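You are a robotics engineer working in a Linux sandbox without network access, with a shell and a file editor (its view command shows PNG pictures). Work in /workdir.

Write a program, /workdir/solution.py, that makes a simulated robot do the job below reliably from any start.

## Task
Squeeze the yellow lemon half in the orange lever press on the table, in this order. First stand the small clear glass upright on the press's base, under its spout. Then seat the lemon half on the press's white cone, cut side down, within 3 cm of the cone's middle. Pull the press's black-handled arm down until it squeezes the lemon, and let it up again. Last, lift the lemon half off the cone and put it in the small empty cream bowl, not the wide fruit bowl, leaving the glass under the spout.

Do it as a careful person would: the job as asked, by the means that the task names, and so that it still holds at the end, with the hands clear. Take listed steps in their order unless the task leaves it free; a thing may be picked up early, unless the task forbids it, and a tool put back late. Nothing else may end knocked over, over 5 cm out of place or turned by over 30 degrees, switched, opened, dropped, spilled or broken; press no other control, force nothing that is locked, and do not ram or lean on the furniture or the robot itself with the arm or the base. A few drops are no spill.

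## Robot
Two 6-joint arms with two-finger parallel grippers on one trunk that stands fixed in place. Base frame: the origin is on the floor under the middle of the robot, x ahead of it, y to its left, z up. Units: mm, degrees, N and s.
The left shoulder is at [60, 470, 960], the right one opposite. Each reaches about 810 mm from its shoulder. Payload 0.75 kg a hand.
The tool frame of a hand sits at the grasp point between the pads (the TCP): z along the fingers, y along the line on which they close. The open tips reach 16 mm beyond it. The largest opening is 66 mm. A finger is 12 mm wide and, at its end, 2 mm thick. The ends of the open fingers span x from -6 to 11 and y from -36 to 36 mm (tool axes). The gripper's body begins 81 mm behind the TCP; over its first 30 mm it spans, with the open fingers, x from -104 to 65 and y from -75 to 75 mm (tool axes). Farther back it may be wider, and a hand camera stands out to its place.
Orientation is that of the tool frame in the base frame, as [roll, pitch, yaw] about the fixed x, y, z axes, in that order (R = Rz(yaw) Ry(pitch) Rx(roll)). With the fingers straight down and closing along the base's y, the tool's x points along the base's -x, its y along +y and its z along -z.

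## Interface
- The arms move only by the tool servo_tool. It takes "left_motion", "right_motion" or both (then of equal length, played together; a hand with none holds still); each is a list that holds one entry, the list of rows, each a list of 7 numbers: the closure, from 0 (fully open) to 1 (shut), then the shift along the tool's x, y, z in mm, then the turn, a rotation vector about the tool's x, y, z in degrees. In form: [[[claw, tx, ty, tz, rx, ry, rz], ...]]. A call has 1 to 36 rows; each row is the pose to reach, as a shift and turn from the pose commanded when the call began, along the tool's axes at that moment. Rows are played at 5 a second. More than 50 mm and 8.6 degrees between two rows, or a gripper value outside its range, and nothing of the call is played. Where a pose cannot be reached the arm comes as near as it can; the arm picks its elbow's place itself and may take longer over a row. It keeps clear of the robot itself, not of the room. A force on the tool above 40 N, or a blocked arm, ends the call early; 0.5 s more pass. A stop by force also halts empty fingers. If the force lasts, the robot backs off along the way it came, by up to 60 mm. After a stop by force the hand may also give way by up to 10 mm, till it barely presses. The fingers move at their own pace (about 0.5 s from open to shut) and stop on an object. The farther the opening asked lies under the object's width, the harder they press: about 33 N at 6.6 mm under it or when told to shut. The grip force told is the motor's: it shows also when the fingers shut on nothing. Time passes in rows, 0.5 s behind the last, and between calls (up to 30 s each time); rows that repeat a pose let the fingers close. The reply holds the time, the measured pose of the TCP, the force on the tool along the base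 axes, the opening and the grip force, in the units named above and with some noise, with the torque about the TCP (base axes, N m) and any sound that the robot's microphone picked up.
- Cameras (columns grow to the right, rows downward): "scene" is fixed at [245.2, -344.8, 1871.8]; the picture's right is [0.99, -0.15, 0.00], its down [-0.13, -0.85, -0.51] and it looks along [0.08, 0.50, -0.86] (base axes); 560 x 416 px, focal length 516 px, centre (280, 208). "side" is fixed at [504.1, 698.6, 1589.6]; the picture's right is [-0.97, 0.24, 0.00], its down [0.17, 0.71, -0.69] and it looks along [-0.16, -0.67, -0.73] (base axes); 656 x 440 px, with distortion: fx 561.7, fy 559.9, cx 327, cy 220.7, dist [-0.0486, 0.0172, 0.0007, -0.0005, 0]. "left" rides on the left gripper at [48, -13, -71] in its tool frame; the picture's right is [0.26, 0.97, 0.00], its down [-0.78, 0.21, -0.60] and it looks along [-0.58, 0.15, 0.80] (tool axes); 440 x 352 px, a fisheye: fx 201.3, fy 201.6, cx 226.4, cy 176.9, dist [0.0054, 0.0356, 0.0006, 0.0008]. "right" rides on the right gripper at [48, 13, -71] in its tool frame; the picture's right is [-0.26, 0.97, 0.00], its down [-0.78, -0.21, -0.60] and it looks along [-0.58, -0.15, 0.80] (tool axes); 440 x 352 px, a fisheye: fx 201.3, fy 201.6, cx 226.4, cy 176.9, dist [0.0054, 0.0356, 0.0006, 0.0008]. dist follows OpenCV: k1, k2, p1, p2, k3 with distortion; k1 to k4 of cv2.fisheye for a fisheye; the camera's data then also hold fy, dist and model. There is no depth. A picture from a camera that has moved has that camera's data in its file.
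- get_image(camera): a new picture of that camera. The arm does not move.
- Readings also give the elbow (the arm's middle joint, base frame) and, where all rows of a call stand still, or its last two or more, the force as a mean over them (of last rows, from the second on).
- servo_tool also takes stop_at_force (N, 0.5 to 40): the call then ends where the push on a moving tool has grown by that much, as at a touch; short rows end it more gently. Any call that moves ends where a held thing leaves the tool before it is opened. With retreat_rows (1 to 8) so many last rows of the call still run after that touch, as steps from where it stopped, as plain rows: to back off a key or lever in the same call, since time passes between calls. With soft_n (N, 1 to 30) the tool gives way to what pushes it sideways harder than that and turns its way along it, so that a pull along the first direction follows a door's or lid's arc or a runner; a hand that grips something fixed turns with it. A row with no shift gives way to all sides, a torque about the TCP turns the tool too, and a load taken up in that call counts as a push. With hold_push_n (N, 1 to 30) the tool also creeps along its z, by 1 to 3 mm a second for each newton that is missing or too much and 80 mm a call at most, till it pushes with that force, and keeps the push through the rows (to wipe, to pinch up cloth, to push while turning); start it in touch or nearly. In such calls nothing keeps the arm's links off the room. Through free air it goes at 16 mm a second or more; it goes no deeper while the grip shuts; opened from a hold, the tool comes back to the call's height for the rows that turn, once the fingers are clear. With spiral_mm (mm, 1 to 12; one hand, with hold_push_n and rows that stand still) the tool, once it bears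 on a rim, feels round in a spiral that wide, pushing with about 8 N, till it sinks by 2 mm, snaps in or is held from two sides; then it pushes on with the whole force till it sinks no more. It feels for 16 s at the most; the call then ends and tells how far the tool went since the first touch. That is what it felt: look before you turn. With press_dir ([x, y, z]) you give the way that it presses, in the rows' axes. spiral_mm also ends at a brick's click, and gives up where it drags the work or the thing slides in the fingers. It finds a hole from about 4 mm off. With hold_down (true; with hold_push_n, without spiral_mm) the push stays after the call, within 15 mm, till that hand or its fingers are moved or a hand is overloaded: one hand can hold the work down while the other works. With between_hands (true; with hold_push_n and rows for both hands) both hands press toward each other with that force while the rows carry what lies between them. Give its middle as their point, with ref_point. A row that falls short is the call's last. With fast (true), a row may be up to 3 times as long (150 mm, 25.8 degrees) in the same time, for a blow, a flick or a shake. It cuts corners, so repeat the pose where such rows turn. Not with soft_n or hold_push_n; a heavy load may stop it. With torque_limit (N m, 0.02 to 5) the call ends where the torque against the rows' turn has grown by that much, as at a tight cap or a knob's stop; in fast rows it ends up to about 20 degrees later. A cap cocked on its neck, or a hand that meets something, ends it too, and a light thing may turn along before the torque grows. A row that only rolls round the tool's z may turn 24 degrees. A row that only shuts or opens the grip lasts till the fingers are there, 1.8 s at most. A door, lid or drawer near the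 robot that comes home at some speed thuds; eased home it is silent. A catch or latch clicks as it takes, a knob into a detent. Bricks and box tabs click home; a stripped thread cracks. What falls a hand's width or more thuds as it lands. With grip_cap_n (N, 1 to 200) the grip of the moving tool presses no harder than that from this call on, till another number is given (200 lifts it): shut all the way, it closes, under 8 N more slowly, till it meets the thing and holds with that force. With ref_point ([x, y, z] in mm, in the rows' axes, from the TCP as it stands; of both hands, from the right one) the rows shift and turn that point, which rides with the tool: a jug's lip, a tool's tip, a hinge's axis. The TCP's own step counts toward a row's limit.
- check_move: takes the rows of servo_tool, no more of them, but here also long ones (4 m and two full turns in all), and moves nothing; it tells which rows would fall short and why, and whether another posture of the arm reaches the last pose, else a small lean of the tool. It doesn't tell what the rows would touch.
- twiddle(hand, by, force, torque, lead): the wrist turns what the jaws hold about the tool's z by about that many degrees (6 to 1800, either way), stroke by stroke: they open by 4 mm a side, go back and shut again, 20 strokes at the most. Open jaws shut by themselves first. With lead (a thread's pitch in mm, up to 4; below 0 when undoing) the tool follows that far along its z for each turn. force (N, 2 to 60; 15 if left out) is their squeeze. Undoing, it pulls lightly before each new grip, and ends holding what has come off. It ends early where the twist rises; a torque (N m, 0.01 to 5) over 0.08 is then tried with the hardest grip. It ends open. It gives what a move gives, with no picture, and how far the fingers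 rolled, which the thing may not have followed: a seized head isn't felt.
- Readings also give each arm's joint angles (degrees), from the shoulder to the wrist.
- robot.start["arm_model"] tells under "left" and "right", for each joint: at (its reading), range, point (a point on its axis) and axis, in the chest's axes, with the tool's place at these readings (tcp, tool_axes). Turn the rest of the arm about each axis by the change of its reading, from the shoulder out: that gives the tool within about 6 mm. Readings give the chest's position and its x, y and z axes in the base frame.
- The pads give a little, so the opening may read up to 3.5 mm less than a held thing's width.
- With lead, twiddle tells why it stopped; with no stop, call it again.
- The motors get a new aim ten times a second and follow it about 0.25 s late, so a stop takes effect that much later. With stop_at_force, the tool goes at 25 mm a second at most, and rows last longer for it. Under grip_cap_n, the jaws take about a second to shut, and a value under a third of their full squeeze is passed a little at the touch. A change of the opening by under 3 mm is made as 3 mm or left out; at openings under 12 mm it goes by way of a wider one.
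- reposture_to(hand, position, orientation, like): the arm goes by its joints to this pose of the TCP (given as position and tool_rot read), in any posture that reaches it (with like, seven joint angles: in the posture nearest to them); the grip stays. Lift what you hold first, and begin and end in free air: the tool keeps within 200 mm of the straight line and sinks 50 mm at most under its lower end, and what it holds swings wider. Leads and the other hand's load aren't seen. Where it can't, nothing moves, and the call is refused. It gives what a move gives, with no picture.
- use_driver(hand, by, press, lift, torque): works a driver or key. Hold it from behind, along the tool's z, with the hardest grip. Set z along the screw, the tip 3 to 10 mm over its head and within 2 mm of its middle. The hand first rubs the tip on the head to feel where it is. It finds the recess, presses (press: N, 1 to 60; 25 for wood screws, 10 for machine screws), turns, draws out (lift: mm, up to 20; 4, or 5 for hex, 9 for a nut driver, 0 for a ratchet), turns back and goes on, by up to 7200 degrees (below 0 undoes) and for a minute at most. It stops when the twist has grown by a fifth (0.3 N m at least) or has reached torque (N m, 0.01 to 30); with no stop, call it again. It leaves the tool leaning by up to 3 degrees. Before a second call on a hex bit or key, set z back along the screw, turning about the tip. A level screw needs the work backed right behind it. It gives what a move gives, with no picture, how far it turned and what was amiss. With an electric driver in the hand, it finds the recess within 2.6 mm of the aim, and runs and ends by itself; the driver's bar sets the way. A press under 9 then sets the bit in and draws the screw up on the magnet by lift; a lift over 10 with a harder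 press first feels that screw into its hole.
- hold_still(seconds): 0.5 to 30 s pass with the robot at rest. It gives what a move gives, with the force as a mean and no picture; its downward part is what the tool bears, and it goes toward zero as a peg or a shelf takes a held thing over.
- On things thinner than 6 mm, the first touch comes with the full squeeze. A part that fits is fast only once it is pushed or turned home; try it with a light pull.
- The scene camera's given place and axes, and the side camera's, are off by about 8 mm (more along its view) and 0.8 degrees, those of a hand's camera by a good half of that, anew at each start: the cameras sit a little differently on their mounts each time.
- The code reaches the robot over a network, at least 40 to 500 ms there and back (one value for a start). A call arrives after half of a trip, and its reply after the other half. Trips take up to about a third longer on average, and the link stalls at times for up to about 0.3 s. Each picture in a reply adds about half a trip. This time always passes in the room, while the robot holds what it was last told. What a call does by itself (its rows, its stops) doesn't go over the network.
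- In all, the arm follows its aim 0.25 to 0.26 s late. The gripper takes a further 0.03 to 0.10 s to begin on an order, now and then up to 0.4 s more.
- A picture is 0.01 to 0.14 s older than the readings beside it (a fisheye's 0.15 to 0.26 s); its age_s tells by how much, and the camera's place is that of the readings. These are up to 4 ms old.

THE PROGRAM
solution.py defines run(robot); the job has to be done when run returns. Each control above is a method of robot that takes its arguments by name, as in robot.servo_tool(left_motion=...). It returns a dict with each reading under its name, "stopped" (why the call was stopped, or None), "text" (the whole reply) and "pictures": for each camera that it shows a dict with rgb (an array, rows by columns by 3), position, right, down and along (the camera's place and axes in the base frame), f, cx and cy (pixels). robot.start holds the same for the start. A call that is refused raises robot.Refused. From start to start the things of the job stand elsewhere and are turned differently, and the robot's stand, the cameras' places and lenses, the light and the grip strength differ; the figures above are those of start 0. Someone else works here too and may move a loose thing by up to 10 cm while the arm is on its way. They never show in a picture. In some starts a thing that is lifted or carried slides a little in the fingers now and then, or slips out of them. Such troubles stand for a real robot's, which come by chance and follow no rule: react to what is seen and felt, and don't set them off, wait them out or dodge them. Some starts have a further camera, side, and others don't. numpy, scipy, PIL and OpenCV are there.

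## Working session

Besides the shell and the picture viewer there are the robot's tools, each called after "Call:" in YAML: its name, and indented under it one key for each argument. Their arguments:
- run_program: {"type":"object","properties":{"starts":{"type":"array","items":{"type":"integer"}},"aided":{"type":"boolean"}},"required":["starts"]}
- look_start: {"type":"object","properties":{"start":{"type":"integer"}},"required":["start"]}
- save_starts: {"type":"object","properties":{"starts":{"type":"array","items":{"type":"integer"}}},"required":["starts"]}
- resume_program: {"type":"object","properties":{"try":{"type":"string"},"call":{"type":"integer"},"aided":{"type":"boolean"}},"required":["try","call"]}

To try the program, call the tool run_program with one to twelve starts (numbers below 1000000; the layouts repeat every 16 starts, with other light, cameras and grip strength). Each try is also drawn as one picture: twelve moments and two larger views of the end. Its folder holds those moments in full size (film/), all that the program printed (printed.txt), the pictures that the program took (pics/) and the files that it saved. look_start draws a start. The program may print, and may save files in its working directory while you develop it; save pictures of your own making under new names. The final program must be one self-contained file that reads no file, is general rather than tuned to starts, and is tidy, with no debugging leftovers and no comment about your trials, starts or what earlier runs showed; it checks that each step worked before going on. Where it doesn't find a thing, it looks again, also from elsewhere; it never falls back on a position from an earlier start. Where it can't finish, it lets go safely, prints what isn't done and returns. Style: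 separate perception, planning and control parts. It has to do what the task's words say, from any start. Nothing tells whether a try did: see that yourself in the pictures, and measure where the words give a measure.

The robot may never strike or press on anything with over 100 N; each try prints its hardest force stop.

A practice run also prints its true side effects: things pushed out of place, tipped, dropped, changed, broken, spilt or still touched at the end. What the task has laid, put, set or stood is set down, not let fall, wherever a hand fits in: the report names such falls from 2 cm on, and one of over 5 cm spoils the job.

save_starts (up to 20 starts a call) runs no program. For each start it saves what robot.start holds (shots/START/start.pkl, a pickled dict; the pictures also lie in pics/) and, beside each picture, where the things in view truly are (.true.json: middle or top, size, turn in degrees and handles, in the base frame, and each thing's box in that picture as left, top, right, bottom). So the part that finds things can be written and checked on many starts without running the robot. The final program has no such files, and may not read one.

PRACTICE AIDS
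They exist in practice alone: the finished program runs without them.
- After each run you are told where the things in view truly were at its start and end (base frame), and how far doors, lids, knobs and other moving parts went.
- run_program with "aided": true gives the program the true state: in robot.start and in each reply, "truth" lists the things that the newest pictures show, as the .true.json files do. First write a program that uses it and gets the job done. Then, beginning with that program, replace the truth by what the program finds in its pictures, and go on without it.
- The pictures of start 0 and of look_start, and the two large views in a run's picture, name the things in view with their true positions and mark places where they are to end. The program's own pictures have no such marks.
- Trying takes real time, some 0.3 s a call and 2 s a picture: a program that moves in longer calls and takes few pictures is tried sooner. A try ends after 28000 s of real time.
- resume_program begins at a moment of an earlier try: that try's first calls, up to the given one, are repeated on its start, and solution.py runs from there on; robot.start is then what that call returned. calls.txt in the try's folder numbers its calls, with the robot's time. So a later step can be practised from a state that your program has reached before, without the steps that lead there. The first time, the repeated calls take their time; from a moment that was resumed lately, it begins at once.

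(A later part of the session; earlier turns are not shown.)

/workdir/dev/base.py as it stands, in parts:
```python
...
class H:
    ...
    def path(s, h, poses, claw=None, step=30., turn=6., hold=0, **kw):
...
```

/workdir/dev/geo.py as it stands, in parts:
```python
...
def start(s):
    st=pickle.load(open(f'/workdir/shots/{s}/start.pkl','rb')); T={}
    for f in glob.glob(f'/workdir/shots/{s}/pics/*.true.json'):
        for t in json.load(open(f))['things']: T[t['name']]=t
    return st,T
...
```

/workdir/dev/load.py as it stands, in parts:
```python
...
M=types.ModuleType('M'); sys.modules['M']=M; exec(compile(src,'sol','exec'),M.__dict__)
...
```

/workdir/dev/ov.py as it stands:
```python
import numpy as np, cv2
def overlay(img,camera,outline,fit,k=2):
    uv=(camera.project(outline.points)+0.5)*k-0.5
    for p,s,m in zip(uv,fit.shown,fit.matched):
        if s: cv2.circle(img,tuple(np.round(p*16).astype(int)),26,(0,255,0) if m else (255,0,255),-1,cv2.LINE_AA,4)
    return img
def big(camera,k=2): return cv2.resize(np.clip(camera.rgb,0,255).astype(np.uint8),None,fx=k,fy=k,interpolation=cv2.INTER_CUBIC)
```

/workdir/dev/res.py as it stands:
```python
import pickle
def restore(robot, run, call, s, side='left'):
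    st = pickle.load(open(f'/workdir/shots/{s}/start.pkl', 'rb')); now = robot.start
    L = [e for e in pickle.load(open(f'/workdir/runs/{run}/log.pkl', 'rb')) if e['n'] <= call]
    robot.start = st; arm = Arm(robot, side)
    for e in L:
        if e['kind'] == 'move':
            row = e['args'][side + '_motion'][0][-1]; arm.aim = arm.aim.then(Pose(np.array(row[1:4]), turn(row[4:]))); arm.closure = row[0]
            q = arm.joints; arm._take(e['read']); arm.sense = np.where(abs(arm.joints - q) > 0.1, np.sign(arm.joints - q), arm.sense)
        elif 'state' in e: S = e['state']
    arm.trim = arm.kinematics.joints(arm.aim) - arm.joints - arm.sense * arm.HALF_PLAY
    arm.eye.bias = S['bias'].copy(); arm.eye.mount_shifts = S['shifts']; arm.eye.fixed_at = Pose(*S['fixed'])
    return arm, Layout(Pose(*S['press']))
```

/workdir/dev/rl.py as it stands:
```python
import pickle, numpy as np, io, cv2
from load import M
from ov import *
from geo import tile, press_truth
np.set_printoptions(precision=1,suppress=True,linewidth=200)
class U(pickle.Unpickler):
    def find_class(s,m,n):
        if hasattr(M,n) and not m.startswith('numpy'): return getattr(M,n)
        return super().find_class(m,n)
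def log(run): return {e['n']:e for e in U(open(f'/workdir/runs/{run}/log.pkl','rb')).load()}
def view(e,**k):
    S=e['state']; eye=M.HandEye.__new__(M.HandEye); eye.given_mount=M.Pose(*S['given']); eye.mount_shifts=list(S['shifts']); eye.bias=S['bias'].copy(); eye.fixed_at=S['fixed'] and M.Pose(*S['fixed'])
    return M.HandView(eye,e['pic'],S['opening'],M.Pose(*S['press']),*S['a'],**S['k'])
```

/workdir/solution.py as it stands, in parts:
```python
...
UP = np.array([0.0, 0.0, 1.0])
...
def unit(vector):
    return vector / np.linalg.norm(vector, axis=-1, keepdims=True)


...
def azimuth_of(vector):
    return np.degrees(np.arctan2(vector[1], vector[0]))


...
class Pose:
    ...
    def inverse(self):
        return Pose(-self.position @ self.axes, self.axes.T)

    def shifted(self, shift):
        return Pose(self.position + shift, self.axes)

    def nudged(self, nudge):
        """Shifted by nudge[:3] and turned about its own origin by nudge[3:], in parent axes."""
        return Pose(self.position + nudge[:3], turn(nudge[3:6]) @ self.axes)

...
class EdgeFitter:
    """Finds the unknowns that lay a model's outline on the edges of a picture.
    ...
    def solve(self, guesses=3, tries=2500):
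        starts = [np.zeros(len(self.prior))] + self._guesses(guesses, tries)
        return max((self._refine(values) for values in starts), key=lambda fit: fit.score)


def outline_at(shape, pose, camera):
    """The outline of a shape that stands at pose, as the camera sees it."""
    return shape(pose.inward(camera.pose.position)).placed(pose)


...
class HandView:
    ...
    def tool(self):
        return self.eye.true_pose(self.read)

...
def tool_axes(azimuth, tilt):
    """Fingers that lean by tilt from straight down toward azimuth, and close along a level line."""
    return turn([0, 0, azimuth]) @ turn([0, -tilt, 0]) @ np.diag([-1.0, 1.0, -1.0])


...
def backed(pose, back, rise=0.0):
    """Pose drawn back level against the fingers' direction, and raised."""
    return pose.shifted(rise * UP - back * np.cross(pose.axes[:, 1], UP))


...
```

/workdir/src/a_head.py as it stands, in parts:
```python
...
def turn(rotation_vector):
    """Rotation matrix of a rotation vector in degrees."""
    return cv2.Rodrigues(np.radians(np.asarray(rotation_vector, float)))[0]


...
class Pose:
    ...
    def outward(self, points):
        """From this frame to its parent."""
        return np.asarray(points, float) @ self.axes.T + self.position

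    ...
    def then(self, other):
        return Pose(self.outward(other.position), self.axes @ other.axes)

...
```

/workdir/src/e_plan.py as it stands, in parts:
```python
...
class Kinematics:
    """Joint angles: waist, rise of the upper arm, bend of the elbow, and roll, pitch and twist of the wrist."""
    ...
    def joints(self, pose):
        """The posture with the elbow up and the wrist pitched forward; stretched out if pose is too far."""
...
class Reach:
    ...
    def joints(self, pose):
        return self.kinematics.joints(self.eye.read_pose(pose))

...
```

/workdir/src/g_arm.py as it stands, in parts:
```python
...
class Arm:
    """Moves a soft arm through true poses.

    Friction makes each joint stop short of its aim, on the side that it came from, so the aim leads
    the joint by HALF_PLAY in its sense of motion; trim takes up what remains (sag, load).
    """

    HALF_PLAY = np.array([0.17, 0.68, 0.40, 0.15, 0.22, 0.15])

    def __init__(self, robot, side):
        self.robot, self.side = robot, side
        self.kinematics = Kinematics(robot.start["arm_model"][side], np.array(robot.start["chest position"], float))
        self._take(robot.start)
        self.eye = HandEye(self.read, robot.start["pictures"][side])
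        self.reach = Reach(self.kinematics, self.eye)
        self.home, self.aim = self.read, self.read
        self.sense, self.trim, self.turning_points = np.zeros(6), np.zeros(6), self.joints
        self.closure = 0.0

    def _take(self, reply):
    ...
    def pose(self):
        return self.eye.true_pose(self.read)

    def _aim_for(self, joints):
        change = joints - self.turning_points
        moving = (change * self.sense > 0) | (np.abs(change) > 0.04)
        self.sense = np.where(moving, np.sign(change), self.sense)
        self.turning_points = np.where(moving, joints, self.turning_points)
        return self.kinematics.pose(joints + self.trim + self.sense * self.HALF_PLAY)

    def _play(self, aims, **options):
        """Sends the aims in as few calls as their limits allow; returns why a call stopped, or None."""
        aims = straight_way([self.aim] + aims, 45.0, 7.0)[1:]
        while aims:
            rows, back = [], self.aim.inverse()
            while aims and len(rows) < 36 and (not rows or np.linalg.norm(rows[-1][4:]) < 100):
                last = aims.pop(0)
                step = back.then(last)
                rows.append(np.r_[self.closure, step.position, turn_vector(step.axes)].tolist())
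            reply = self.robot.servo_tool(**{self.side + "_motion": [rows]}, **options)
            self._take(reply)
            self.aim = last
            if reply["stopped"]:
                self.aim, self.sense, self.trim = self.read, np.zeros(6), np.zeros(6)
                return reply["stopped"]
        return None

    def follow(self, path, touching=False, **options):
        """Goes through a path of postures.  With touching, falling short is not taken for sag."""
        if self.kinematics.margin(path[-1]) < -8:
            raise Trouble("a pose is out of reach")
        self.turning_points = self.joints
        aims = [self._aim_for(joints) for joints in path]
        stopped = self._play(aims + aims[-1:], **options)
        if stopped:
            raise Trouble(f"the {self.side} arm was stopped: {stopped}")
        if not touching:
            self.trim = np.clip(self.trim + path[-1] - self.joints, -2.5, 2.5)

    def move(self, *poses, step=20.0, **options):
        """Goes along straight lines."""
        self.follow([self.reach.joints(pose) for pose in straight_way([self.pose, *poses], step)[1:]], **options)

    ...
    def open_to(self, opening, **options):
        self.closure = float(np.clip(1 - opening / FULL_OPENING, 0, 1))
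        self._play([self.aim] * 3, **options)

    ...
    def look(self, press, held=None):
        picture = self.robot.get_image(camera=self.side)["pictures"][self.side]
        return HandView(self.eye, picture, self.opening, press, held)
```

View /workdir/v/m.png

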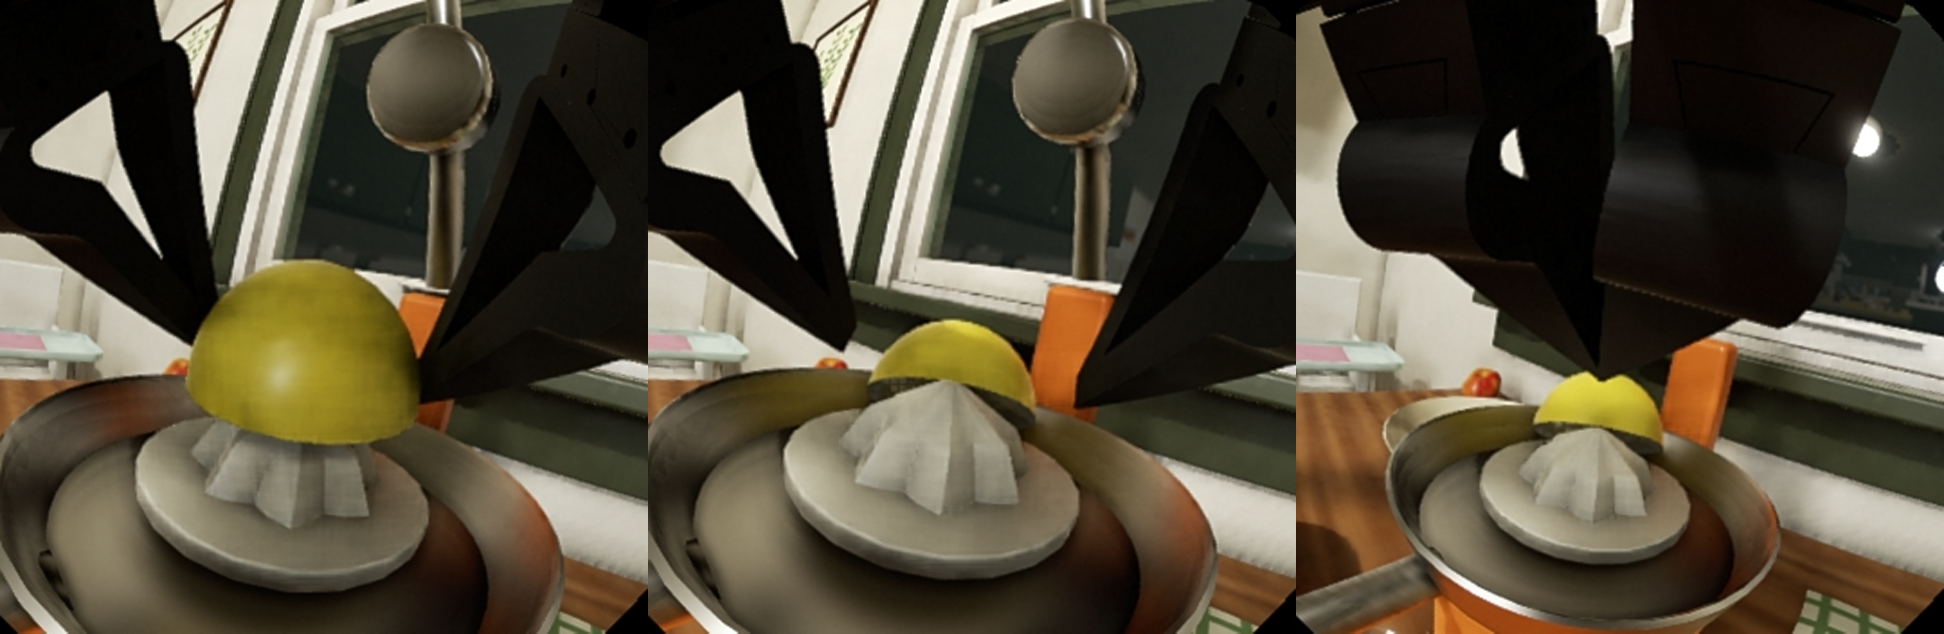

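```bash
cd /workdir; cat dev/load.py; cat > dev/t16.py <<'E'
import sys; sys.path.insert(0,'dev')
from rl import *
from scipy.spatial.transform import Rotation
st=pickle.load(open('shots/1/start.pkl','rb'))
K=M.Kinematics(st['arm_model']['left'],np.array(st['chest position'],float))
def rd(r): return M.Pose(np.array(r['left_position'],float),Rotation.from_euler('xyz',r['left_tool_rot'],degrees=True).as_matrix())
aim=rd(st); q=K.joints(aim)
seq=[e for n,e in log('005_start1').items() if n<=50]+list(log(sys.argv[1]).values())
np.set_printoptions(precision=2,suppress=True,linewidth=220,floatmode='fixed',sign=' ')
a0=q
for e in seq:
    if e['kind']!='move': continue
    row=e['args']['left_motion'][0][-1]; aim=aim.then(M.Pose(np.array(row[1:4]),M.turn(row[4:])))
    q2=K.joints(rd(e['read'])); a=K.joints(aim)
    if e['n']>32 or e['read']['clock']>111: print('%3d'%e['n'],'dq',np.clip(q2-q,-9,9),'lead',a-q2, 'F',e['read']['left_wrist_force'][2])
    q=q2; a0=a
E
python3 dev/t16.py 006_start1
```

```text
import glob, sys, types
src=''.join(open(f).read() for f in sorted(glob.glob('/workdir/src/*.py')))
M=types.ModuleType('M'); sys.modules['M']=M; exec(compile(src,'sol','exec'),M.__dict__)
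open('/workdir/dev/sol_all.txt','w').write(src)
 33 dq [-0.82 -6.44 -5.76 -2.01 -0.01  1.82] lead [-0.37 -0.05 -0.28 -1.14  0.74  0.36] F 7.7
 35 dq [-0.17 -0.79 -0.12 -2.44  0.49  1.81] lead [-0.39 -0.10 -0.20 -0.71  0.88  0.32] F 7.0
 36 dq [ 0.00 -0.13  0.39  0.10 -0.16  0.62] lead [-0.40 -0.02  0.29 -0.09  0.30 -0.34] F 2.8
 37 dq [-0.01 -0.03 -0.37  1.24 -0.16 -1.65] lead [-0.41  1.45 -0.45 -1.01  0.32  0.36] F -3.1
 38 dq [-0.03  0.01  0.03 -1.28  0.06  1.45] lead [-0.38  1.55  0.37 -0.94  0.29  0.20] F -7.5
 40 dq [ 0.02  0.07  0.05  0.29 -0.02 -0.12] lead [-0.40  1.49  0.32 -1.23  0.31  0.32] F 0.0
 41 dq [-0.06  2.13  0.71  4.23 -0.66 -4.81] lead [-0.31  2.43  0.37 -0.26  0.35 -0.40] F -12.7
 43 dq [-0.05  7.20  0.95  9.00 -0.69 -9.00] lead [-0.26  2.39  0.30 -0.22  0.31 -0.48] F -10.8
 44 dq [-2.19 -0.28 -9.00  9.00  9.00 -9.00] lead [-0.19  0.03 -0.73  0.06  0.31 -0.45] F -2.5
 45 dq [-0.37 -2.03 -5.98  9.00  8.59 -9.00] lead [-0.15  0.26 -0.38 -0.08 -0.02 -0.17] F -2.7
 47 dq [ 7.15 -3.03  0.35  0.48 -7.10  2.13] lead [ 0.29  0.18 -0.47 -0.21 -0.38  0.60] F -0.1
 49 dq [ 1.05 -0.58  0.38 -0.04 -1.43  0.74] lead [ 0.20  0.16  0.36 -0.16 -0.32  0.19] F 5.6
 50 dq [-0.05 -0.34  0.58  0.16 -0.33 -1.28] lead [-0.18  0.13  0.34 -0.06 -0.43 -0.02] F 5.5
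  2 dq [-0.04 -0.06  0.06  0.05 -0.17  0.05] lead [-0.14  0.19  0.28 -0.11 -0.26 -0.07] F 3.0
  3 dq [ 0.01 -0.22  0.10  0.09 -0.07  0.08] lead [-0.15  0.40  0.19 -0.20 -0.19 -0.15] F 4.2
  6 dq [-3.51  1.78 -1.38 -1.25  4.88  1.75] lead [-0.17  2.60 -0.42 -0.31  0.05 -0.18] F -8.0
  7 dq [-0.05  0.09 -0.17 -0.18  0.06 -0.12] lead [-0.13  2.51 -0.24 -0.14 -0.01 -0.05] F -8.1
 10 dq [ 7.87  9.00  9.00  6.01 -9.00  9.00] lead [ 0.16  2.32  0.60  0.35 -0.48 -0.28] F -3.4
 11 dq [ 0.07  0.11  0.76  1.10 -0.36 -1.07] lead [ 0.08  0.26  0.36  0.23 -0.52 -0.46] F 4.4
 12 dq [-0.34 -0.41 -0.09  0.21  0.05 -0.18] lead [ 0.01 -0.04 -0.59 -0.40 -0.61  0.15] F 0.8
 13 dq [ 0.58 -1.03  0.72  3.08 -1.77 -3.33] lead [ 0.03 -0.85  0.58 -0.67 -0.16 -0.30] F 10.2
 14 dq [ 0.19  0.04 -1.06 -2.15  0.86  2.74] lead [ 0.15  2.12 -0.25  0.09 -0.36 -0.42] F -4.9
 15 dq [-1.07  0.03 -1.01 -1.45  1.45  1.03] lead [-0.06  2.32 -0.23 -0.42 -0.30  0.13] F -9.6
 16 dq [ 0.25  0.01  0.47 -0.19 -0.43 -0.13] lead [ 0.17  0.82  0.41  0.15 -0.53 -0.30] F 2.2
 17 dq [-0.24 -0.42  1.10  3.23 -1.48 -3.92] lead [-0.05 -0.43  0.38 -0.01 -0.08 -0.26] F 7.2
 18 dq [-0.19  0.83 -0.43 -0.98  0.84  1.53] lead [ 0.02  2.19 -0.68 -0.79 -0.27  0.60] F -9.7
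 19 dq [ 0.02 -0.10 -2.34 -3.39  1.38  3.56] lead [-0.11 -0.08 -0.36 -0.07 -0.11 -0.02] F 0.3
 20 dq [ 0.01 -1.17  0.75  1.29 -0.41 -1.20] lead [-0.26 -0.13  0.30  0.26 -0.28 -0.55] F 6.4
 21 dq [-0.69 -1.23  0.42  3.22 -0.69 -4.01] lead [ 0.28 -0.50  0.94 -0.20 -0.56 -0.43] F 9.6
 22 dq [-0.14  0.01 -0.58 -0.96  0.55  1.54] lead [-0.12  2.07 -0.61 -0.61  0.27  0.28] F -8.6
 23 dq [ 0.43  0.40 -1.44 -3.18  1.43  3.32] lead [ 0.05  2.36 -0.37 -0.36 -0.06 -0.10] F -9.2
 24 dq [-0.31  0.07  0.43  0.63 -0.66 -1.19] lead [-0.16  2.26  0.52  0.13 -0.45 -0.38] F -2.7
 25 dq [ 0.25  0.05  0.14  0.09 -0.06 -0.02] lead [ 0.06  0.76  0.48  0.24  0.09 -0.33] F 1.9
 26 dq [-0.31 -0.79  0.98  2.88 -0.98 -3.38] lead [-0.09 -0.14  0.65  0.14 -0.50 -0.51] F 6.1
 27 dq [-0.28  0.50 -0.71 -1.13  1.05  1.70] lead [-0.00  2.45 -0.30 -0.44 -0.29  0.31] F -8.6
 28 dq [-0.00  0.04 -2.03 -2.59  0.87  2.76] lead [-0.12  0.38 -0.21 -0.22 -0.26 -0.04] F -2.0
 29 dq [-0.04 -0.75  0.38  0.61 -0.56 -1.07] lead [-0.18  0.10  0.58  0.24 -0.42 -0.39] F 5.3
 30 dq [-0.05 -0.15  0.13  0.51  0.23 -0.16] lead [-0.20 -0.04  0.44 -0.12  0.08 -0.28] F 4.5
 31 dq [-0.24 -1.59  0.76  1.90 -1.11 -3.12] lead [ 0.02 -0.12  0.71  0.21 -0.41 -0.58] F 7.4
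 32 dq [-0.11  0.04 -0.57 -1.53  0.64  1.92] lead [-0.09  2.14 -0.42 -0.32  0.11  0.07] F -8.8
 33 dq [-0.15  0.09 -2.53 -2.12  1.58  2.77] lead [-0.25  2.48 -0.09  0.30  0.00 -0.68] F -9.0
 34 dq [-0.18  0.15  0.82  1.39 -0.50 -1.75] lead [-0.23  2.33  0.50  0.37 -0.33 -0.72] F -3.8
 35 dq [-0.05 -0.73  0.86  2.54 -0.92 -3.50] lead [-0.16  0.03  0.57  0.08 -0.53 -0.40] F 6.1
 36 dq [-0.06  0.74 -0.48 -0.85  0.70  1.39] lead [-0.17  2.43 -0.47 -0.48  0.07  0.13] F -8.2
 37 dq [-0.45  0.04 -2.10 -2.50  1.21  2.94] lead [-0.14  0.02 -0.67 -0.66  0.05  0.31] F 0.2
 38 dq [ 0.03 -1.38  0.17  0.33 -0.52 -0.57] lead [-0.15  0.03  0.03 -0.34 -0.19  0.01] F 3.3
 39 dq [-0.02 -1.35  0.55  2.46 -0.80 -2.99] lead [-0.13 -0.13  0.49 -0.37 -0.40 -0.34] F 6.4
 40 dq [-0.05 -0.01 -1.11 -2.03  1.03  2.60] lead [-0.10  2.26 -0.28  0.05 -0.12 -0.42] F -7.2
```

```bash
cd /workdir; ls runs/004_start1 runs/003_start1; cat > dev/t17.py <<'E'
import sys; sys.path.insert(0,'dev')
from rl import *
from scipy.spatial.transform import Rotation
np.set_printoptions(precision=2,suppress=True,linewidth=220,floatmode='fixed',sign=' ')
def rd(r): return M.Pose(np.array(r['left_position'],float),Rotation.from_euler('xyz',r['left_tool_rot'],degrees=True).as_matrix())
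for run in sys.argv[1:]:
  s=int(run.split('start')[1])
  st=pickle.load(open(f'shots/{s%16}/start.pkl','rb'))
  K=M.Kinematics(st['arm_model']['left'],np.array(st['chest position'],float))
  aim=rd(st); q=K.joints(aim); print(run)
  for e in log(run).values():
    if e['kind']!='move': continue
    row=e['args']['left_motion'][0][-1]; aim=aim.then(M.Pose(np.array(row[1:4]),M.turn(row[4:])))
    p=rd(e['read']); q2=K.joints(p); a=K.joints(aim)
    r=np.hypot(*(p.position-K.shoulder)[:2]); w=np.hypot(*(p.outward([0,0,-K.hand])-K.shoulder)[:2])
    print('%3d'%e['n'],'r %3.0f w %3.0f'%(r,w),'q',np.round(q2).astype(int),'dq',np.clip(q2-q,-9,9),'lead',a-q2)
    q=q2
E
python3 dev/t17.py 005_start1 005_start3
```

```text
runs/003_start1:
calls.txt
film
film.png
log.pkl
pics
printed.txt
solution.py

runs/004_start1:
calls.txt
film
film.png
pics
printed.txt
rec.pkl
solution.py
005_start1
  1 r 330 w 280 q [-33  93 101   0  68   0] dq [-9.00 -4.71  9.00  0.29 -9.00 -0.62] lead [ 0.04 -0.50  0.14 -0.29 -0.18  0.23]
  3 r 556 w 497 q [ -65   42   68   53   61 -100] dq [-9.00 -9.00 -9.00  9.00 -6.62 -9.00] lead [-0.27  0.36 -0.07  0.05 -0.55 -0.45]
  5 r 557 w 497 q [ -66   42   68   53   61 -101] dq [-0.10  0.04  0.09  0.30 -0.22 -0.25] lead [-0.17  0.33 -0.16 -0.25 -0.33 -0.20]
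  6 r 591 w 517 q [-59  36  62  56  57 -99] dq [ 6.26 -6.58 -5.93  2.64 -4.29  2.02] lead [ 0.01  0.03 -0.60 -0.26 -0.19  0.17]
  8 r 597 w 523 q [ -58   30   61   59   54 -103] dq [ 0.96 -5.45 -1.17  2.83 -2.73 -4.07] lead [-0.01 -0.09 -0.57 -0.47 -0.24  0.24]
  9 r 598 w 524 q [ -58   30   60   58   54 -102] dq [ 0.05 -0.21 -0.47 -0.63  0.01  0.57] lead [-0.07  0.00 -0.07 -0.36 -0.30  0.33]
 10 r 598 w 523 q [ -58   30   61   59   54 -102] dq [-0.16  0.02  0.29  0.53 -0.09 -0.14] lead [-0.31  1.44  0.93 -0.17 -0.28 -0.04]
 11 r 594 w 521 q [ -58   30   61   59   54 -102] dq [ 0.10 -0.03  0.79  0.07 -0.20 -0.07] lead [ 0.02  1.55  0.34 -0.64 -0.06 -0.03]
 12 r 597 w 524 q [ -58   30   60   58   55 -102] dq [ 0.05 -0.02 -1.28 -0.75  1.08  0.41] lead [-0.04  1.69  0.24 -0.07 -0.47 -0.44]
 14 r 598 w 524 q [ -58   30   60   58   55 -102] dq [-0.00  0.14  0.08  0.17 -0.26 -0.12] lead [-0.04  1.54  0.16 -0.24 -0.21 -0.32]
 15 r 595 w 524 q [-58  31  60  57  55 -99] dq [ 0.00  1.09  0.09 -1.41  0.88  2.97] lead [-0.04  3.08 -0.10 -0.26  0.12 -0.31]
 17 r 425 w 349 q [ -62   58  109   73   47 -128] dq [-3.19  9.00  9.00  9.00 -7.94 -9.00] lead [-0.24  1.16  0.10 -0.40 -0.24 -0.05]
 19 r 465 w 374 q [ -55   56  103   75   44 -123] dq [ 6.40 -2.27 -6.15  1.65 -3.60  4.75] lead [-0.05  0.02 -0.64 -0.50 -0.34  0.06]
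 21 r 463 w 375 q [ -55   55  103   74   44 -123] dq [-0.08 -1.09 -0.12 -0.83 -0.19  0.05] lead [-0.39 -0.05 -0.52 -0.33 -0.20  0.19]
 22 r 466 w 376 q [ -55   54  103   77   44 -125] dq [-0.10 -0.86  0.05  2.82  0.12 -2.20] lead [-0.28 -1.32  0.51 -0.11 -0.73 -0.91]
 24 r 463 w 375 q [ -55   53  103   77   43 -126] dq [ 0.06 -1.05  0.12 -0.22 -0.29 -0.36] lead [-0.34 -0.26  0.39  0.11 -0.44 -0.56]
 25 r 433 w 359 q [ -62   61  107   69   50 -121] dq [-6.36  7.68  3.16 -8.07  6.06  5.09] lead [-0.18  1.98  0.52 -0.19 -0.41 -0.05]
 26 r 432 w 358 q [ -62   61  107   68   50 -120] dq [ 0.00  0.33  0.20 -0.20 -0.02  0.43] lead [-0.18  1.65  0.32  0.01 -0.38 -0.48]
 27 r 409 w 346 q [ -68   67  108   63   55 -118] dq [-6.13  5.73  1.34 -5.58  5.63  2.47] lead [-0.31  1.82  0.30 -0.57 -0.05  0.18]
 29 r 514 w 387 q [-49  53 100 -89  28 120] dq [ 9.00 -9.00 -7.70 -9.00 -9.00  9.00] lead [-0.14 -0.07  0.36 -0.80  0.20  0.18]
 31 r 537 w 406 q [ -54   43   96 -103   26  132] dq [-5.38 -9.00 -4.75 -9.00 -2.46  9.00] lead [-0.19 -0.11 -0.48 -0.45  0.74  0.06]
 33 r 556 w 425 q [ -55   36   90 -105   26  134] dq [-0.82 -6.44 -5.76 -2.01 -0.01  1.82] lead [-0.37 -0.05 -0.28 -1.14  0.74  0.36]
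 35 r 557 w 424 q [ -55   35   90 -108   26  136] dq [-0.17 -0.79 -0.12 -2.44  0.49  1.81] lead [-0.39 -0.10 -0.20 -0.71  0.88  0.32]
 36 r 554 w 423 q [ -55   35   90 -108   26  136] dq [ 0.00 -0.13  0.39  0.10 -0.16  0.62] lead [-0.40 -0.02  0.29 -0.09  0.30 -0.34]
 37 r 555 w 424 q [ -55   35   90 -107   26  135] dq [-0.01 -0.03 -0.37  1.24 -0.16 -1.65] lead [-0.41  1.45 -0.45 -1.01  0.32  0.36]
 38 r 556 w 424 q [ -55   35   90 -108   26  136] dq [-0.03  0.01  0.03 -1.28  0.06  1.45] lead [-0.38  1.55  0.37 -0.94  0.29  0.20]
 40 r 556 w 424 q [ -55   35   90 -107   26  136] dq [ 0.02  0.07  0.05  0.29 -0.02 -0.12] lead [-0.40  1.49  0.32 -1.23  0.31  0.32]
 41 r 554 w 423 q [ -56   38   91 -103   25  131] dq [-0.06  2.13  0.71  4.23 -0.66 -4.81] lead [-0.31  2.43  0.37 -0.26  0.35 -0.40]
 43 r 553 w 423 q [-56  45  91 -90  25 116] dq [-0.05  7.20  0.95  9.00 -0.69 -9.00] lead [-0.26  2.39  0.30 -0.22  0.31 -0.48]
 44 r 538 w 510 q [-58  44  58  38  75 -69] dq [-2.19 -0.28 -9.00  9.00  9.00 -9.00] lead [-0.19  0.03 -0.73  0.06  0.31 -0.45]
 45 r 551 w 521 q [-58  42  52  56  83 -96] dq [-0.37 -2.03 -5.98  9.00  8.59 -9.00] lead [-0.15  0.26 -0.38 -0.08 -0.02 -0.17]
 47 r 574 w 529 q [-51  39  52  56  76 -94] dq [ 7.15 -3.03  0.35  0.48 -7.10  2.13] lead [ 0.29  0.18 -0.47 -0.21 -0.38  0.60]
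 49 r 577 w 529 q [-50  39  53  56  75 -93] dq [ 1.05 -0.58  0.38 -0.04 -1.43  0.74] lead [ 0.20  0.16  0.36 -0.16 -0.32  0.19]
 50 r 577 w 529 q [-50  38  53  57  74 -95] dq [-0.05 -0.34  0.58  0.16 -0.33 -1.28] lead [-0.18  0.13  0.34 -0.06 -0.43 -0.02]
 52 r 577 w 529 q [-50  38  54  57  74 -95] dq [-0.03 -0.04  0.24  0.49 -0.31 -0.46] lead [-0.17 -0.11  0.57 -0.30 -0.50 -0.25]
 54 r 578 w 529 q [-50  38  54  58  74 -96] dq [-0.04 -0.12  0.19  0.49 -0.23 -0.55] lead [-0.15 -0.29  0.81 -0.57 -0.64 -0.35]
 56 r 578 w 530 q [-50  38  54  57  74 -96] dq [-0.03 -0.46  0.20 -0.46 -0.32 -0.15] lead [-0.12  0.17  0.62 -0.12 -0.32 -0.20]
 57 r 549 w 525 q [-58  41  53  55  83 -95] dq [-8.11  3.19 -1.42 -2.11  9.00  0.70] lead [-0.13  2.68 -0.21 -0.30  0.07 -0.44]
 59 r 498 w 434 q [-20  63  53 -46  84 -84] dq [ 9.00  9.00  0.42 -9.00  1.12  9.00] lead [ 0.26  2.03  0.52 -0.81 -0.19  0.15]
 60 r 560 w 491 q [ -8  51  42 -76  82 -81] dq [ 9.00 -9.00 -9.00 -9.00 -2.54  2.56] lead [ 0.20 -0.06 -0.08 -0.73  0.03  0.77]
 62 r 598 w 511 q [-15  46  41 -76  75 -79] dq [-7.52 -4.48 -0.77 -0.24 -7.32  1.56] lead [-0.11 -0.20 -0.38 -0.97 -0.28  0.69]
 64 r 599 w 512 q [-15  46  41 -76  75 -79] dq [-0.27 -0.22 -0.26 -0.30 -0.09  0.34] lead [ 0.16  0.02 -0.11 -0.67 -0.20  0.35]
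 65 r 566 w 466 q [-17  57  63 -81  69 -55] dq [-1.51  9.00  9.00 -5.07 -5.90  9.00] lead [ 0.10  1.34  0.49 -0.16 -0.21 -0.08]
 67 r 532 w 417 q [-19  65  82 -89  64 -27] dq [-2.01  7.81  9.00 -7.35 -4.88  9.00] lead [ 0.25  1.16  0.52 -0.25 -0.07 -0.17]
 69 r 506 w 381 q [-21  67  96 -98  62   3] dq [-1.84  2.47  9.00 -9.00 -1.53  9.00] lead [ 0.36  1.19  0.45 -0.29 -0.20 -0.59]
 71 r 494 w 364 q [ -22   66  103 -105   63   22] dq [-0.83 -0.95  6.78 -6.50  0.72  9.00] lead [ 0.28 -0.55  0.42 -0.36  0.62 -0.22]
 73 r 490 w 358 q [ -22   64  106 -108   65   33] dq [-0.32 -1.99  2.65 -3.38  1.67  9.00] lead [ 0.22 -0.53  0.70 -0.59  0.46  0.07]
 75 r 487 w 353 q [ -22   62  108 -111   66   45] dq [-0.42 -2.58  2.19 -3.46  1.69  9.00] lead [ 0.39 -0.75  0.53 -0.27  0.82 -0.10]
 77 r 487 w 352 q [ -22   58  109 -114   69   56] dq [-0.00 -3.55  0.85 -2.36  2.58  9.00] lead [ 0.63 -0.71  0.73 -0.43  0.69  0.01]
 79 r 487 w 353 q [ -22   54  109 -116   72   66] dq [ 0.10 -4.28  0.01 -1.97  3.00  9.00] lead [ 0.59 -0.52 -0.01 -0.29  0.32 -0.33]
 81 r 489 w 356 q [ -22   51  108 -117   76   74] dq [ 0.20 -2.21 -0.82 -1.38  3.68  7.58] lead [ 0.60 -2.81 -0.11 -0.06 -0.74  1.42]
 83 r 506 w 381 q [-21  67  96 -98  62   2] dq [ 1.19  9.00 -9.00  9.00 -9.00 -9.00] lead [ 0.79  1.14 -0.40  0.06  0.21 -0.67]
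 85 r 600 w 512 q [-16  46  41 -76  74 -79] dq [ 5.39 -9.00 -9.00  9.00  9.00 -9.00] lead [ 0.47 -0.08 -0.30 -0.62  0.23  0.07]
 87 r 600 w 513 q [-15  46  41 -76  75 -79] dq [ 0.34 -0.27 -0.47  0.00  0.27 -0.01] lead [ 0.13  0.19  0.17 -0.62 -0.03  0.08]
 88 r 568 w 502 q [ -8  49  45 -77  81 -77] dq [ 6.98  3.10  4.88 -1.24  6.60  2.26] lead [ 0.22  2.51  0.88 -0.74  0.06  0.51]
005_start3
  1 r 366 w 317 q [-35  86  94   0  68   0] dq [-9.00 -9.00  9.00  0.45 -9.00 -0.42] lead [-0.19 -0.20  0.51 -0.45 -0.55  0.07]
  3 r 570 w 570 q [ -74   26   37   48   88 -108] dq [-9.00 -9.00 -9.00  9.00  9.00 -9.00] lead [-0.20  0.71  0.12 -0.17 -0.15 -0.52]
  5 r 570 w 570 q [ -74   26   37   48   88 -108] dq [-0.02 -0.03 -0.04  0.01 -0.01 -0.08] lead [-0.18  0.74  0.16 -0.18 -0.15 -0.44]
  6 r 567 w 550 q [ -68   28   49   47   76 -110] dq [ 6.19  2.63  9.00 -0.08 -9.00 -1.73] lead [ 0.04  2.74  0.28 -0.25 -0.32  0.03]
  8 r 572 w 550 q [ -67   26   50   48   73 -112] dq [ 0.90 -2.00  0.93  0.91 -3.86 -2.31] lead [-0.14  0.20  0.15 -0.06 -0.25 -0.43]
  9 r 571 w 550 q [ -67   25   49   49   73 -113] dq [-0.37 -1.12 -0.22  0.39  0.09 -0.97] lead [-0.30  0.15 -0.55 -0.27  0.17  0.09]
 10 r 569 w 549 q [ -67   25   50   48   73 -113] dq [ 0.35  0.01  0.49 -0.44 -0.07  0.71] lead [-0.14  0.09 -0.14 -0.33  0.22  0.19]
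 11 r 570 w 550 q [ -67   25   50   49   73 -113] dq [-0.36 -0.08 -0.12  0.59  0.05 -0.49] lead [-0.29  0.10 -1.21 -0.38  0.22  0.19]
 12 r 572 w 552 q [ -67   25   49   48   73 -112] dq [ 0.21 -0.02 -0.94 -0.75  0.32  0.68] lead [ 0.02  0.14 -0.55 -0.28 -0.10  0.11]
 14 r 572 w 552 q [ -67   25   49   48   73 -112] dq [ 0.04 -0.05 -0.17 -0.11  0.01  0.14] lead [-0.02  0.19 -0.38 -0.17 -0.12 -0.03]
 15 r 571 w 553 q [ -67   26   48   48   75 -110] dq [ 0.04  1.02 -0.70 -0.52  1.87  2.26] lead [-0.01  2.78 -0.29 -0.35 -0.13 -0.03]
 17 r 448 w 418 q [ -66   50   92   55   60 -128] dq [ 1.36  9.00  9.00  7.91 -9.00 -9.00] lead [ 0.00  1.46  0.25 -0.26 -0.30  0.01]
 19 r 484 w 438 q [ -60   48   87   56   58 -122] dq [ 5.79 -1.46 -5.51  0.78 -2.83  5.40] lead [ 0.19  0.04 -0.53 -0.47 -0.49  0.42]
 21 r 480 w 438 q [ -60   47   87   56   58 -122] dq [-0.10 -1.25  0.22 -0.43 -0.13 -0.07] lead [-0.12  0.17  0.30 -0.65 -0.44  0.54]
 22 r 479 w 438 q [ -60   47   87   56   58 -122] dq [ 0.00  0.00  0.01 -0.20  0.37  0.61] lead [-0.09  1.66  0.31 -0.03 -0.31  0.06]
 23 r 482 w 438 q [ -60   47   87   56   57 -122] dq [-0.01  0.09  0.12  0.68 -0.86 -0.68] lead [-0.05  1.70  0.20 -0.40 -0.20 -0.04]
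 24 r 479 w 438 q [ -60   47   87   56   58 -122] dq [ 0.01  0.04 -0.02 -0.54  0.71  0.34] lead [-0.03  1.70 -0.68 -0.52  0.08  0.11]
 25 r 481 w 439 q [ -60   46   87   57   57 -124] dq [ 0.01 -1.49 -0.07  1.01 -1.18 -2.11] lead [-0.01  0.12  0.33 -0.02 -0.40 -0.15]
 27 r 481 w 438 q [ -60   46   87   57   56 -124] dq [ 0.07 -0.02  0.15  0.12 -0.13 -0.13] lead [-0.08  0.14  0.19 -0.13 -0.27 -0.02]
 28 r 468 w 439 q [ -65   50   86   52   64 -122] dq [-5.52  4.47 -1.25 -4.88  7.28  2.51] lead [-0.17  2.19 -0.34 -0.45 -0.20  0.14]
 29 r 468 w 439 q [ -65   50   86   52   64 -122] dq [-0.03  0.10 -0.13 -0.24  0.02  0.08] lead [-0.14  2.09 -0.21 -0.21 -0.21  0.05]
 30 r 462 w 445 q [ -71   52   83   48   70 -120] dq [-5.16  2.17 -2.89 -3.35  6.45  1.28] lead [-0.12  2.15 -0.53 -0.42 -0.01  0.21]
 32 r 413 w 395 q [-55  62  95 -26  57  21] dq [ 9.00  9.00  9.00 -9.00 -9.00  9.00] lead [ 0.17  1.80  0.26 -1.07 -0.13  0.87]
 33 r 463 w 352 q [-43  55 109 -92  41 134] dq [ 9.00 -7.03  9.00 -9.00 -9.00  9.00] lead [ 0.05 -0.02  0.20 -0.23  0.06 -0.21]
 35 r 475 w 367 q [-44  44 105 -99  42 143] dq [-0.38 -9.00 -4.27 -6.98  0.57  9.00] lead [-0.26 -0.45 -0.45 -1.11  1.05  0.58]
```

```bash
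cd /workdir; python3 - <<'E'
import sys; sys.path.insert(0,'dev')
from rl import *
np.set_printoptions(precision=4,suppress=True,linewidth=220)
L=log('006_start1')
for n in (4,5,8,9):
    p=L[n]['pic']; print(n,{k:v for k,v in p.items() if k in('position','right','down','along','age_s')})
print(L[7]['read']['text'])
E
```

```text
4 {'position': array([471. ,  95.5, 953.9]), 'right': array([-0.6091,  0.7765, -0.1615]), 'down': array([-0.1061,  0.1221,  0.9868]), 'along': array([0.786 , 0.6182, 0.008 ]), 'age_s': 0.174}
5 {'position': array([470.9,  95.5, 952.8]), 'right': array([-0.6085,  0.7774, -0.1594]), 'down': array([-0.105 ,  0.1202,  0.9872]), 'along': array([0.7866, 0.6174, 0.0085]), 'age_s': 0.195}
8 {'position': array([442.7,  77.2, 979.3]), 'right': array([-0.6077,  0.7795, -0.1522]), 'down': array([-0.0974,  0.1171,  0.9883]), 'along': array([0.7882, 0.6154, 0.0048]), 'age_s': 0.178}
9 {'position': array([442.8,  77.1, 979.8]), 'right': array([-0.6077,  0.7793, -0.1534]), 'down': array([-0.0981,  0.1181,  0.9881]), 'along': array([0.7881, 0.6155, 0.0047]), 'age_s': 0.186}
clock: 125.5
left_position: [511.1, 130.2, 977.4]
left_tool_rot: [174.5, 53.9, -155.2]
left_wrist_force: [0.2, 0.2, -8.1]
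left_mean force: [2.67, -2.02, -7.02]
left_ft_torque: [-0.19, -0.19, -0.29]
left_grip_width: 0.0
left_grip_force: 18.3
left_joint angles: [53.6, 38.7, 0.0, 63.2, -55.2, 79.1, 92.9]
left_elbow: [198.8, 281.9, 1157.0]
right_position: [300.6, -469.7, 1158.7]
right_tool_rot: [-179.9, -0.5, -179.9]
right_wrist_force: [0.2, 0.2, 0.1]
right_mean force: [-0.05, 0.08, 0.15]
right_ft_torque: [-0.03, 0.02, 0.03]
right_grip_width: 66.0
right_grip_force: 0.0
right_joint angles: [0.1, -19.1, 0.0, 90.6, -0.1, 109.1, -0.1]
right_elbow: [18.0, -470.0, 1262.9]
left joints allow a turn about the tool's z of: [260.0, -80.0]
chest position: [0.0, -0.1, 960.0]
chest axes: [[1.0, 0.0, 0.0], [0.0, 1.0, 0.0], [0.0, 0.0, 1.0]]
```

```bash
cd /workdir; python3 - <<'E'
import re
s=open('src/g_arm.py').read()
old=s[s.index('    """Moves a soft arm'):s.index('    def __init__')]
new='''    """Moves a soft arm through true poses.

    Friction makes each joint stop short of its aim, on the side that it came from, so the aim leads
    the joint by half its play in its sense of motion.  The shoulder also sags, and its play grows,
    as the hand reaches out.  trims takes up what remains, for either sense of each joint.
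    """

    HALF_PLAY = np.array([0.17, 0.40, 0.42, 0.15, 0.22, 0.15])
    SHOULDER = np.array([0.0, 1.0, 0.0, 0.0, 0.0, 0.0])

'''
s=s.replace(old,new)
s=s.replace("self.sense, self.trim, self.turning_points = np.zeros(6), np.zeros(6), self.joints","self.sense, self.trims, self.turning_points = np.zeros(6), np.zeros((2, 6)), self.joints")
s=s.replace('''        return self.kinematics.pose(joints + self.trim + self.sense * self.HALF_PLAY)
''','''        return self.kinematics.pose(joints + self._lead(joints, self.sense))

    def _lead(self, joints, sense):
        """How far the aim has to lie from joints; a sense of 0 gives the middle of the play."""
        radius = np.linalg.norm((self.kinematics.pose(joints).position - self.kinematics.shoulder)[:2])
        sag, play = (0.0031 * radius - 0.4) * self.SHOULDER, self.HALF_PLAY + 0.0015 * radius * self.SHOULDER
        return sag + sense * play + (self.trims[0] * (1 - sense) + self.trims[1] * (1 + sense)) / 2
''')
s=s.replace("self.aim, self.sense, self.trim = self.read, np.zeros(6), np.zeros(6)","self.aim, self.sense = self.read, np.zeros(6)")
s=s.replace('''            self.trim = np.clip(self.trim + path[-1] - self.joints, -2.5, 2.5)
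''','''            share = np.array([np.where(self.sense < 0, 0.8, 0.3), np.where(self.sense > 0, 0.8, 0.3)])
            self.trims = np.clip(self.trims + share * (path[-1] - self.joints), -2.0, 2.0)
''')
open('src/g_arm.py','w').write(s)
r=open('dev/res.py').read()
r=r.replace("    arm.trim = arm.kinematics.joints(arm.aim) - arm.joints - arm.sense * arm.HALF_PLAY\n","")
open('dev/res.py','w').write(r)
E
cat > dev/x4.py <<'E'
def run(robot):
    arm, lay = restore(robot, '005_start1', 50, 1)
    base = arm.pose; fwd = np.cross(base.axes[:, 1], UP); left = unit(np.cross(UP, fwd)); fwd = unit(fwd)
    print('fwd', fwd * 100)
    held = Pose(np.array([9.8, .3, 17.3]), base.axes.T)
    def tr(tag):
        nonlocal held
        v = arm.look(lay.press, (np.array([0., 0, 8]), 34)); t = robot.truth['lemon half']; cam = v.camera
        p = v.tool.then(held)
        P = lambda x: p.nudged(np.r_[x[:3], x[3] * left + x[4] * fwd])
        f = EdgeFitter(lambda x: (cam, outline_at(lemon_outline, P(x), cam)), [3, 3, 3, 6, 5]).solve(); L = P(f.values); d = L.position - lay.cone; n = L.axes[:, 2]
        if f.matched.sum() > 20: held = v.tool.inverse().then(L)
        print('   TRUTH', tag, {k: t[k] for k in ('centre', 'tilt')}, robot.truth['reamer cone']['now'], 'seen fwd/left/up', np.array([d @ fwd, d @ left, d[2]]), 'lean fwd/left', np.degrees(np.arcsin([n @ fwd, n @ left])), 'support %.2f' % ((d + 19 * UP) @ n), f.matched.sum(), f.shown.sum())
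    tr('start')
    for lean in (0 * fwd, 12 * fwd, 24 * fwd, -12 * fwd, -24 * fwd, 20 * left, 0 * left):
        n = turn(lean) @ UP
        goal = Pose(lay.cone - 19 * UP + 19 * n, turn(lean)).then(held.inverse())
        arm.move(arm.pose.shifted(10 * UP), goal.shifted(12 * UP), step=8)
        arm.move(goal.shifted(5 * UP), step=4)
        arm.move(goal.shifted(-9 * UP), step=4, touching=True); tr('down')
    arm.move(goal.shifted(1 * UP), step=4, touching=True); tr('eased')
    arm.open_to(66); tr('open')
    arm.move(backed(base, 30, 30), step=10); arm.open_to(0); arm.look(lay.press)
    tip = np.array([7., 0, 16]); axes = tool_axes(azimuth_of(fwd), 45)
    at = lambda d: Pose(lay.cone + d - axes @ tip, axes)
    def show(tag):
        d = arm.pose.outward(tip) - lay.cone; print('PROBE', tag, np.array([d @ fwd, d @ left, d[2]]))
    for way in (-fwd, -left):
        arm.move(arm.pose.shifted(15 * UP), at(12 * UP), step=8); arm.move(at(5 * UP), step=4); arm.look(lay.press)
        for r in (0, 3, 6, 9, 12, 15, 18, 22, 26, 31, 36):
            arm.move(at(r * way - (9 + 0.75 * r) * UP), step=4, touching=True); show(r)
        arm.move(arm.pose.shifted(25 * UP), step=8)
E
cat src/*.py dev/res.py dev/x4.py dev/dbg.py > solution.py; python3 -c "import ast;ast.parse(open('solution.py').read())"
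```

```text
(no output)
```

Call:
resume_program:
  try: "005_start1"
  call: 50
  aided: true

```text
start 1: the program ran to its end; ended at 241 s after 66 calls; force stops 0; side effects: none; picture: runs/008_start1/film.png
truly, at the start (base frame, mm): juice glass middle [481.0, 16.0, 790.0], turned -41.0 degrees; juice spout stand top [423.0, 150.0, 760.0], turned -90.0 degrees; lemon half middle [307.0, -32.0, 763.0], turned -4.0 degrees; citrus press middle [501.0, 150.0, 858.0], turned -90.0 degrees; citrus press arm middle [578.0, 150.0, 1098.0], turned to -0.0 degrees (shut 0.0, open 78.0); dessert bowl middle [385.0, 321.0, 771.0], turned -103.0 degrees; carrot baby food jar lid middle [380.0, 560.0, 808.0], turned -90.0 degrees; carrot baby food jar middle [380.0, 560.0, 778.0], turned -90.0 degrees; toddler spoon middle [380.0, 450.0, 748.0], turned 102.0 degrees
truly, at the end (base frame, mm): juice glass middle [441.0, 151.0, 806.0], turned -28.0 degrees; juice spout stand top [423.0, 150.0, 760.0], turned -90.0 degrees; lemon half middle [519.0, 111.0, 929.0], turned 98.0 degrees; citrus press middle [501.0, 150.0, 858.0], turned -90.0 degrees; citrus press arm middle [578.0, 150.0, 1098.0], turned to -0.0 degrees (shut 0.0, open 78.0); dessert bowl middle [385.0, 321.0, 771.0], turned -103.0 degrees; reamer cone middle [540.0, 150.0, 914.0], slid to -0.0 (shut 0.0, open 4.0); citrus press cord middle [661.0, 159.0, 760.0]; place mat middle [660.0, -119.0, 746.0], its own corners [[793.0, -277.0, 746.0], [778.0, 41.0, 746.0], [535.0, 36.0, 746.0], [550.0, -282.0, 746.0]], 100% lying open; apple middle [676.0, 400.0, 784.0], turned 90.0 degrees; letter block middle [380.0, -110.0, 765.0], turned 124.0 degrees; fruit bowl middle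 [680.0, 400.0, 773.0], turned 90.0 degrees; crayon middle [601.0, -169.0, 752.0], turned 87.0 degrees; letter block middle [405.0, -175.0, 765.0], turned 107.0 degrees; crayon middle [600.0, -210.0, 752.0], turned 91.0 degrees; crayon middle [600.0, -249.0, 752.0], turned 90.0 degrees
truly, parts that move: citrus press arm turns from 0 (shut) to 78 (open) degrees: -0 at the start, -0 to -0 on the way, -0 at the end; reamer cone slides from 0 (shut) to 4 (open) mm: -0 at the start, -0 to 2.6 on the way, -0 at the end
 gf=19.0  
PROBE 9 [-3.1 -3.5 -2.2]
  #44 t=190.7 l rows=6 p=[535.3, 142.5, 950.4] F=[18.4, -16.9, 16.3] w=0.0 gf=18.5  
PROBE 12 [-3.3 -3.2 -2.3]
  #45 t=193.0 l rows=7 p=[534.8, 142.6, 950.8] F=[19.7, -16.4, 16.2] w=0.0 gf=18.9  
PROBE 15 [-3.5 -2.9 -1.8]
  #46 t=195.5 l rows=8 p=[534.3, 142.5, 950.9] F=[14.7, -9.1, 15.3] w=0.0 gf=18.5  
PROBE 18 [-4.  -2.8 -1.7]
  #47 t=198.3 l rows=9 p=[533.2, 142.6, 950.9] F=[19.2, -11.0, 17.5] w=0.0 gf=19.0  
PROBE 22 [-4.8 -2.2 -1.7]
  #48 t=201.3 l rows=10 p=[532.3, 143.1, 951.0] F=[23.5, -13.9, 20.1] w=0.0 gf=19.0  
PROBE 26 [-5.3 -1.4 -1.6]
  #49 t=204.6 l rows=11 p=[531.5, 143.7, 951.0] F=[18.0, -3.8, 19.9] w=0.0 gf=18.8  
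PROBE 31 [-5.6 -0.5 -1.5]
  #50 t=208.2 l rows=13 p=[531.1, 144.7, 950.7] F=[26.7, -11.3, 25.2] w=0.0 gf=18.7  
PROBE 36 [-5.3  0.5 -1.8]
  #51 t=210.4 l rows=6 p=[530.9, 143.5, 976.5] F=[0.7, 0.0, -8.6] w=0.0 gf=18.4  
  #52 t=212.7 l rows=7 p=[537.4, 148.1, 964.2] F=[-15.7, 15.5, -0.2] w=0.0 gf=18.8  
  #53 t=214.3 l rows=3 p=[538.5, 146.0, 959.1] F=[2.8, -3.3, 6.2] w=0.0 gf=18.9  
  #54 view press=False 9/27 bias=[-14.1  12.3   0.3  -3.5   1.4   0.3] mount=[-0.1 -0.  -1.5] tool=[524.2 158.  958.9]
  #55 t=217.1 l rows=5 p=[540.4, 147.4, 952.4] F=[8.4, -9.4, 12.8] w=0.0 gf=18.9  
PROBE 0 [ 3.3 -1.3 -0.4]
  #56 t=218.8 l rows=4 p=[542.5, 146.4, 952.5] F=[-10.7, 16.4, 4.2] w=0.0 gf=18.4  
PROBE 3 [ 4.7 -3.2 -0.3]
  #57 t=220.8 l rows=5 p=[544.1, 144.6, 951.3] F=[-8.7, 13.8, 4.8] w=0.0 gf=19.3  
PROBE 6 [ 5.2 -5.6 -1.5]
  #58 t=222.7 l rows=5 p=[546.2, 141.4, 948.7] F=[-10.0, 15.3, 3.4] w=0.0 gf=18.5  
PROBE 9 [ 5.4 -9.5 -4.1]
  #59 t=224.6 l rows=5 p=[547.1, 137.7, 946.9] F=[-12.0, 16.0, 4.0] w=0.0 gf=19.1  
PROBE 12 [  4.3 -13.1  -5.9]
  #60 t=226.6 l rows=5 p=[548.3, 135.7, 945.9] F=[-9.5, 13.2, 5.7] w=0.0 gf=18.6  
PROBE 15 [  4.3 -15.5  -6.9]
  #61 t=228.7 l rows=6 p=[550.4, 134.1, 944.9] F=[-10.2, 14.7, 7.7] w=0.0 gf=18.8  
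PROBE 18 [  5.3 -17.8  -7.9]
  #62 t=230.9 l rows=6 p=[553.4, 132.0, 945.0] F=[-14.8, 18.0, 8.4] w=0.0 gf=18.5  
PROBE 22 [  7.  -21.2  -7.8]
  #63 t=233.2 l rows=7 p=[556.8, 129.9, 944.9] F=[-13.0, 16.5, 10.7] w=0.0 gf=18.1  
PROBE 26 [  9.  -24.7  -7.8]
  #64 t=235.8 l rows=8 p=[561.1, 126.4, 944.7] F=[-10.8, 17.6, 11.2] w=0.0 gf=18.7  
PROBE 31 [ 11.  -29.9  -8. ]
  #65 t=238.6 l rows=9 p=[565.1, 124.2, 943.3] F=[-10.4, 17.0, 12.8] w=0.0 gf=18.9  
PROBE 36 [ 13.5 -33.8  -9.4]
  #66 t=240.8 l rows=6 p=[565.0, 123.4, 968.6] F=[-1.3, 0.6, -8.6] w=0.0 gf=18.9  
cpu 7.3
```

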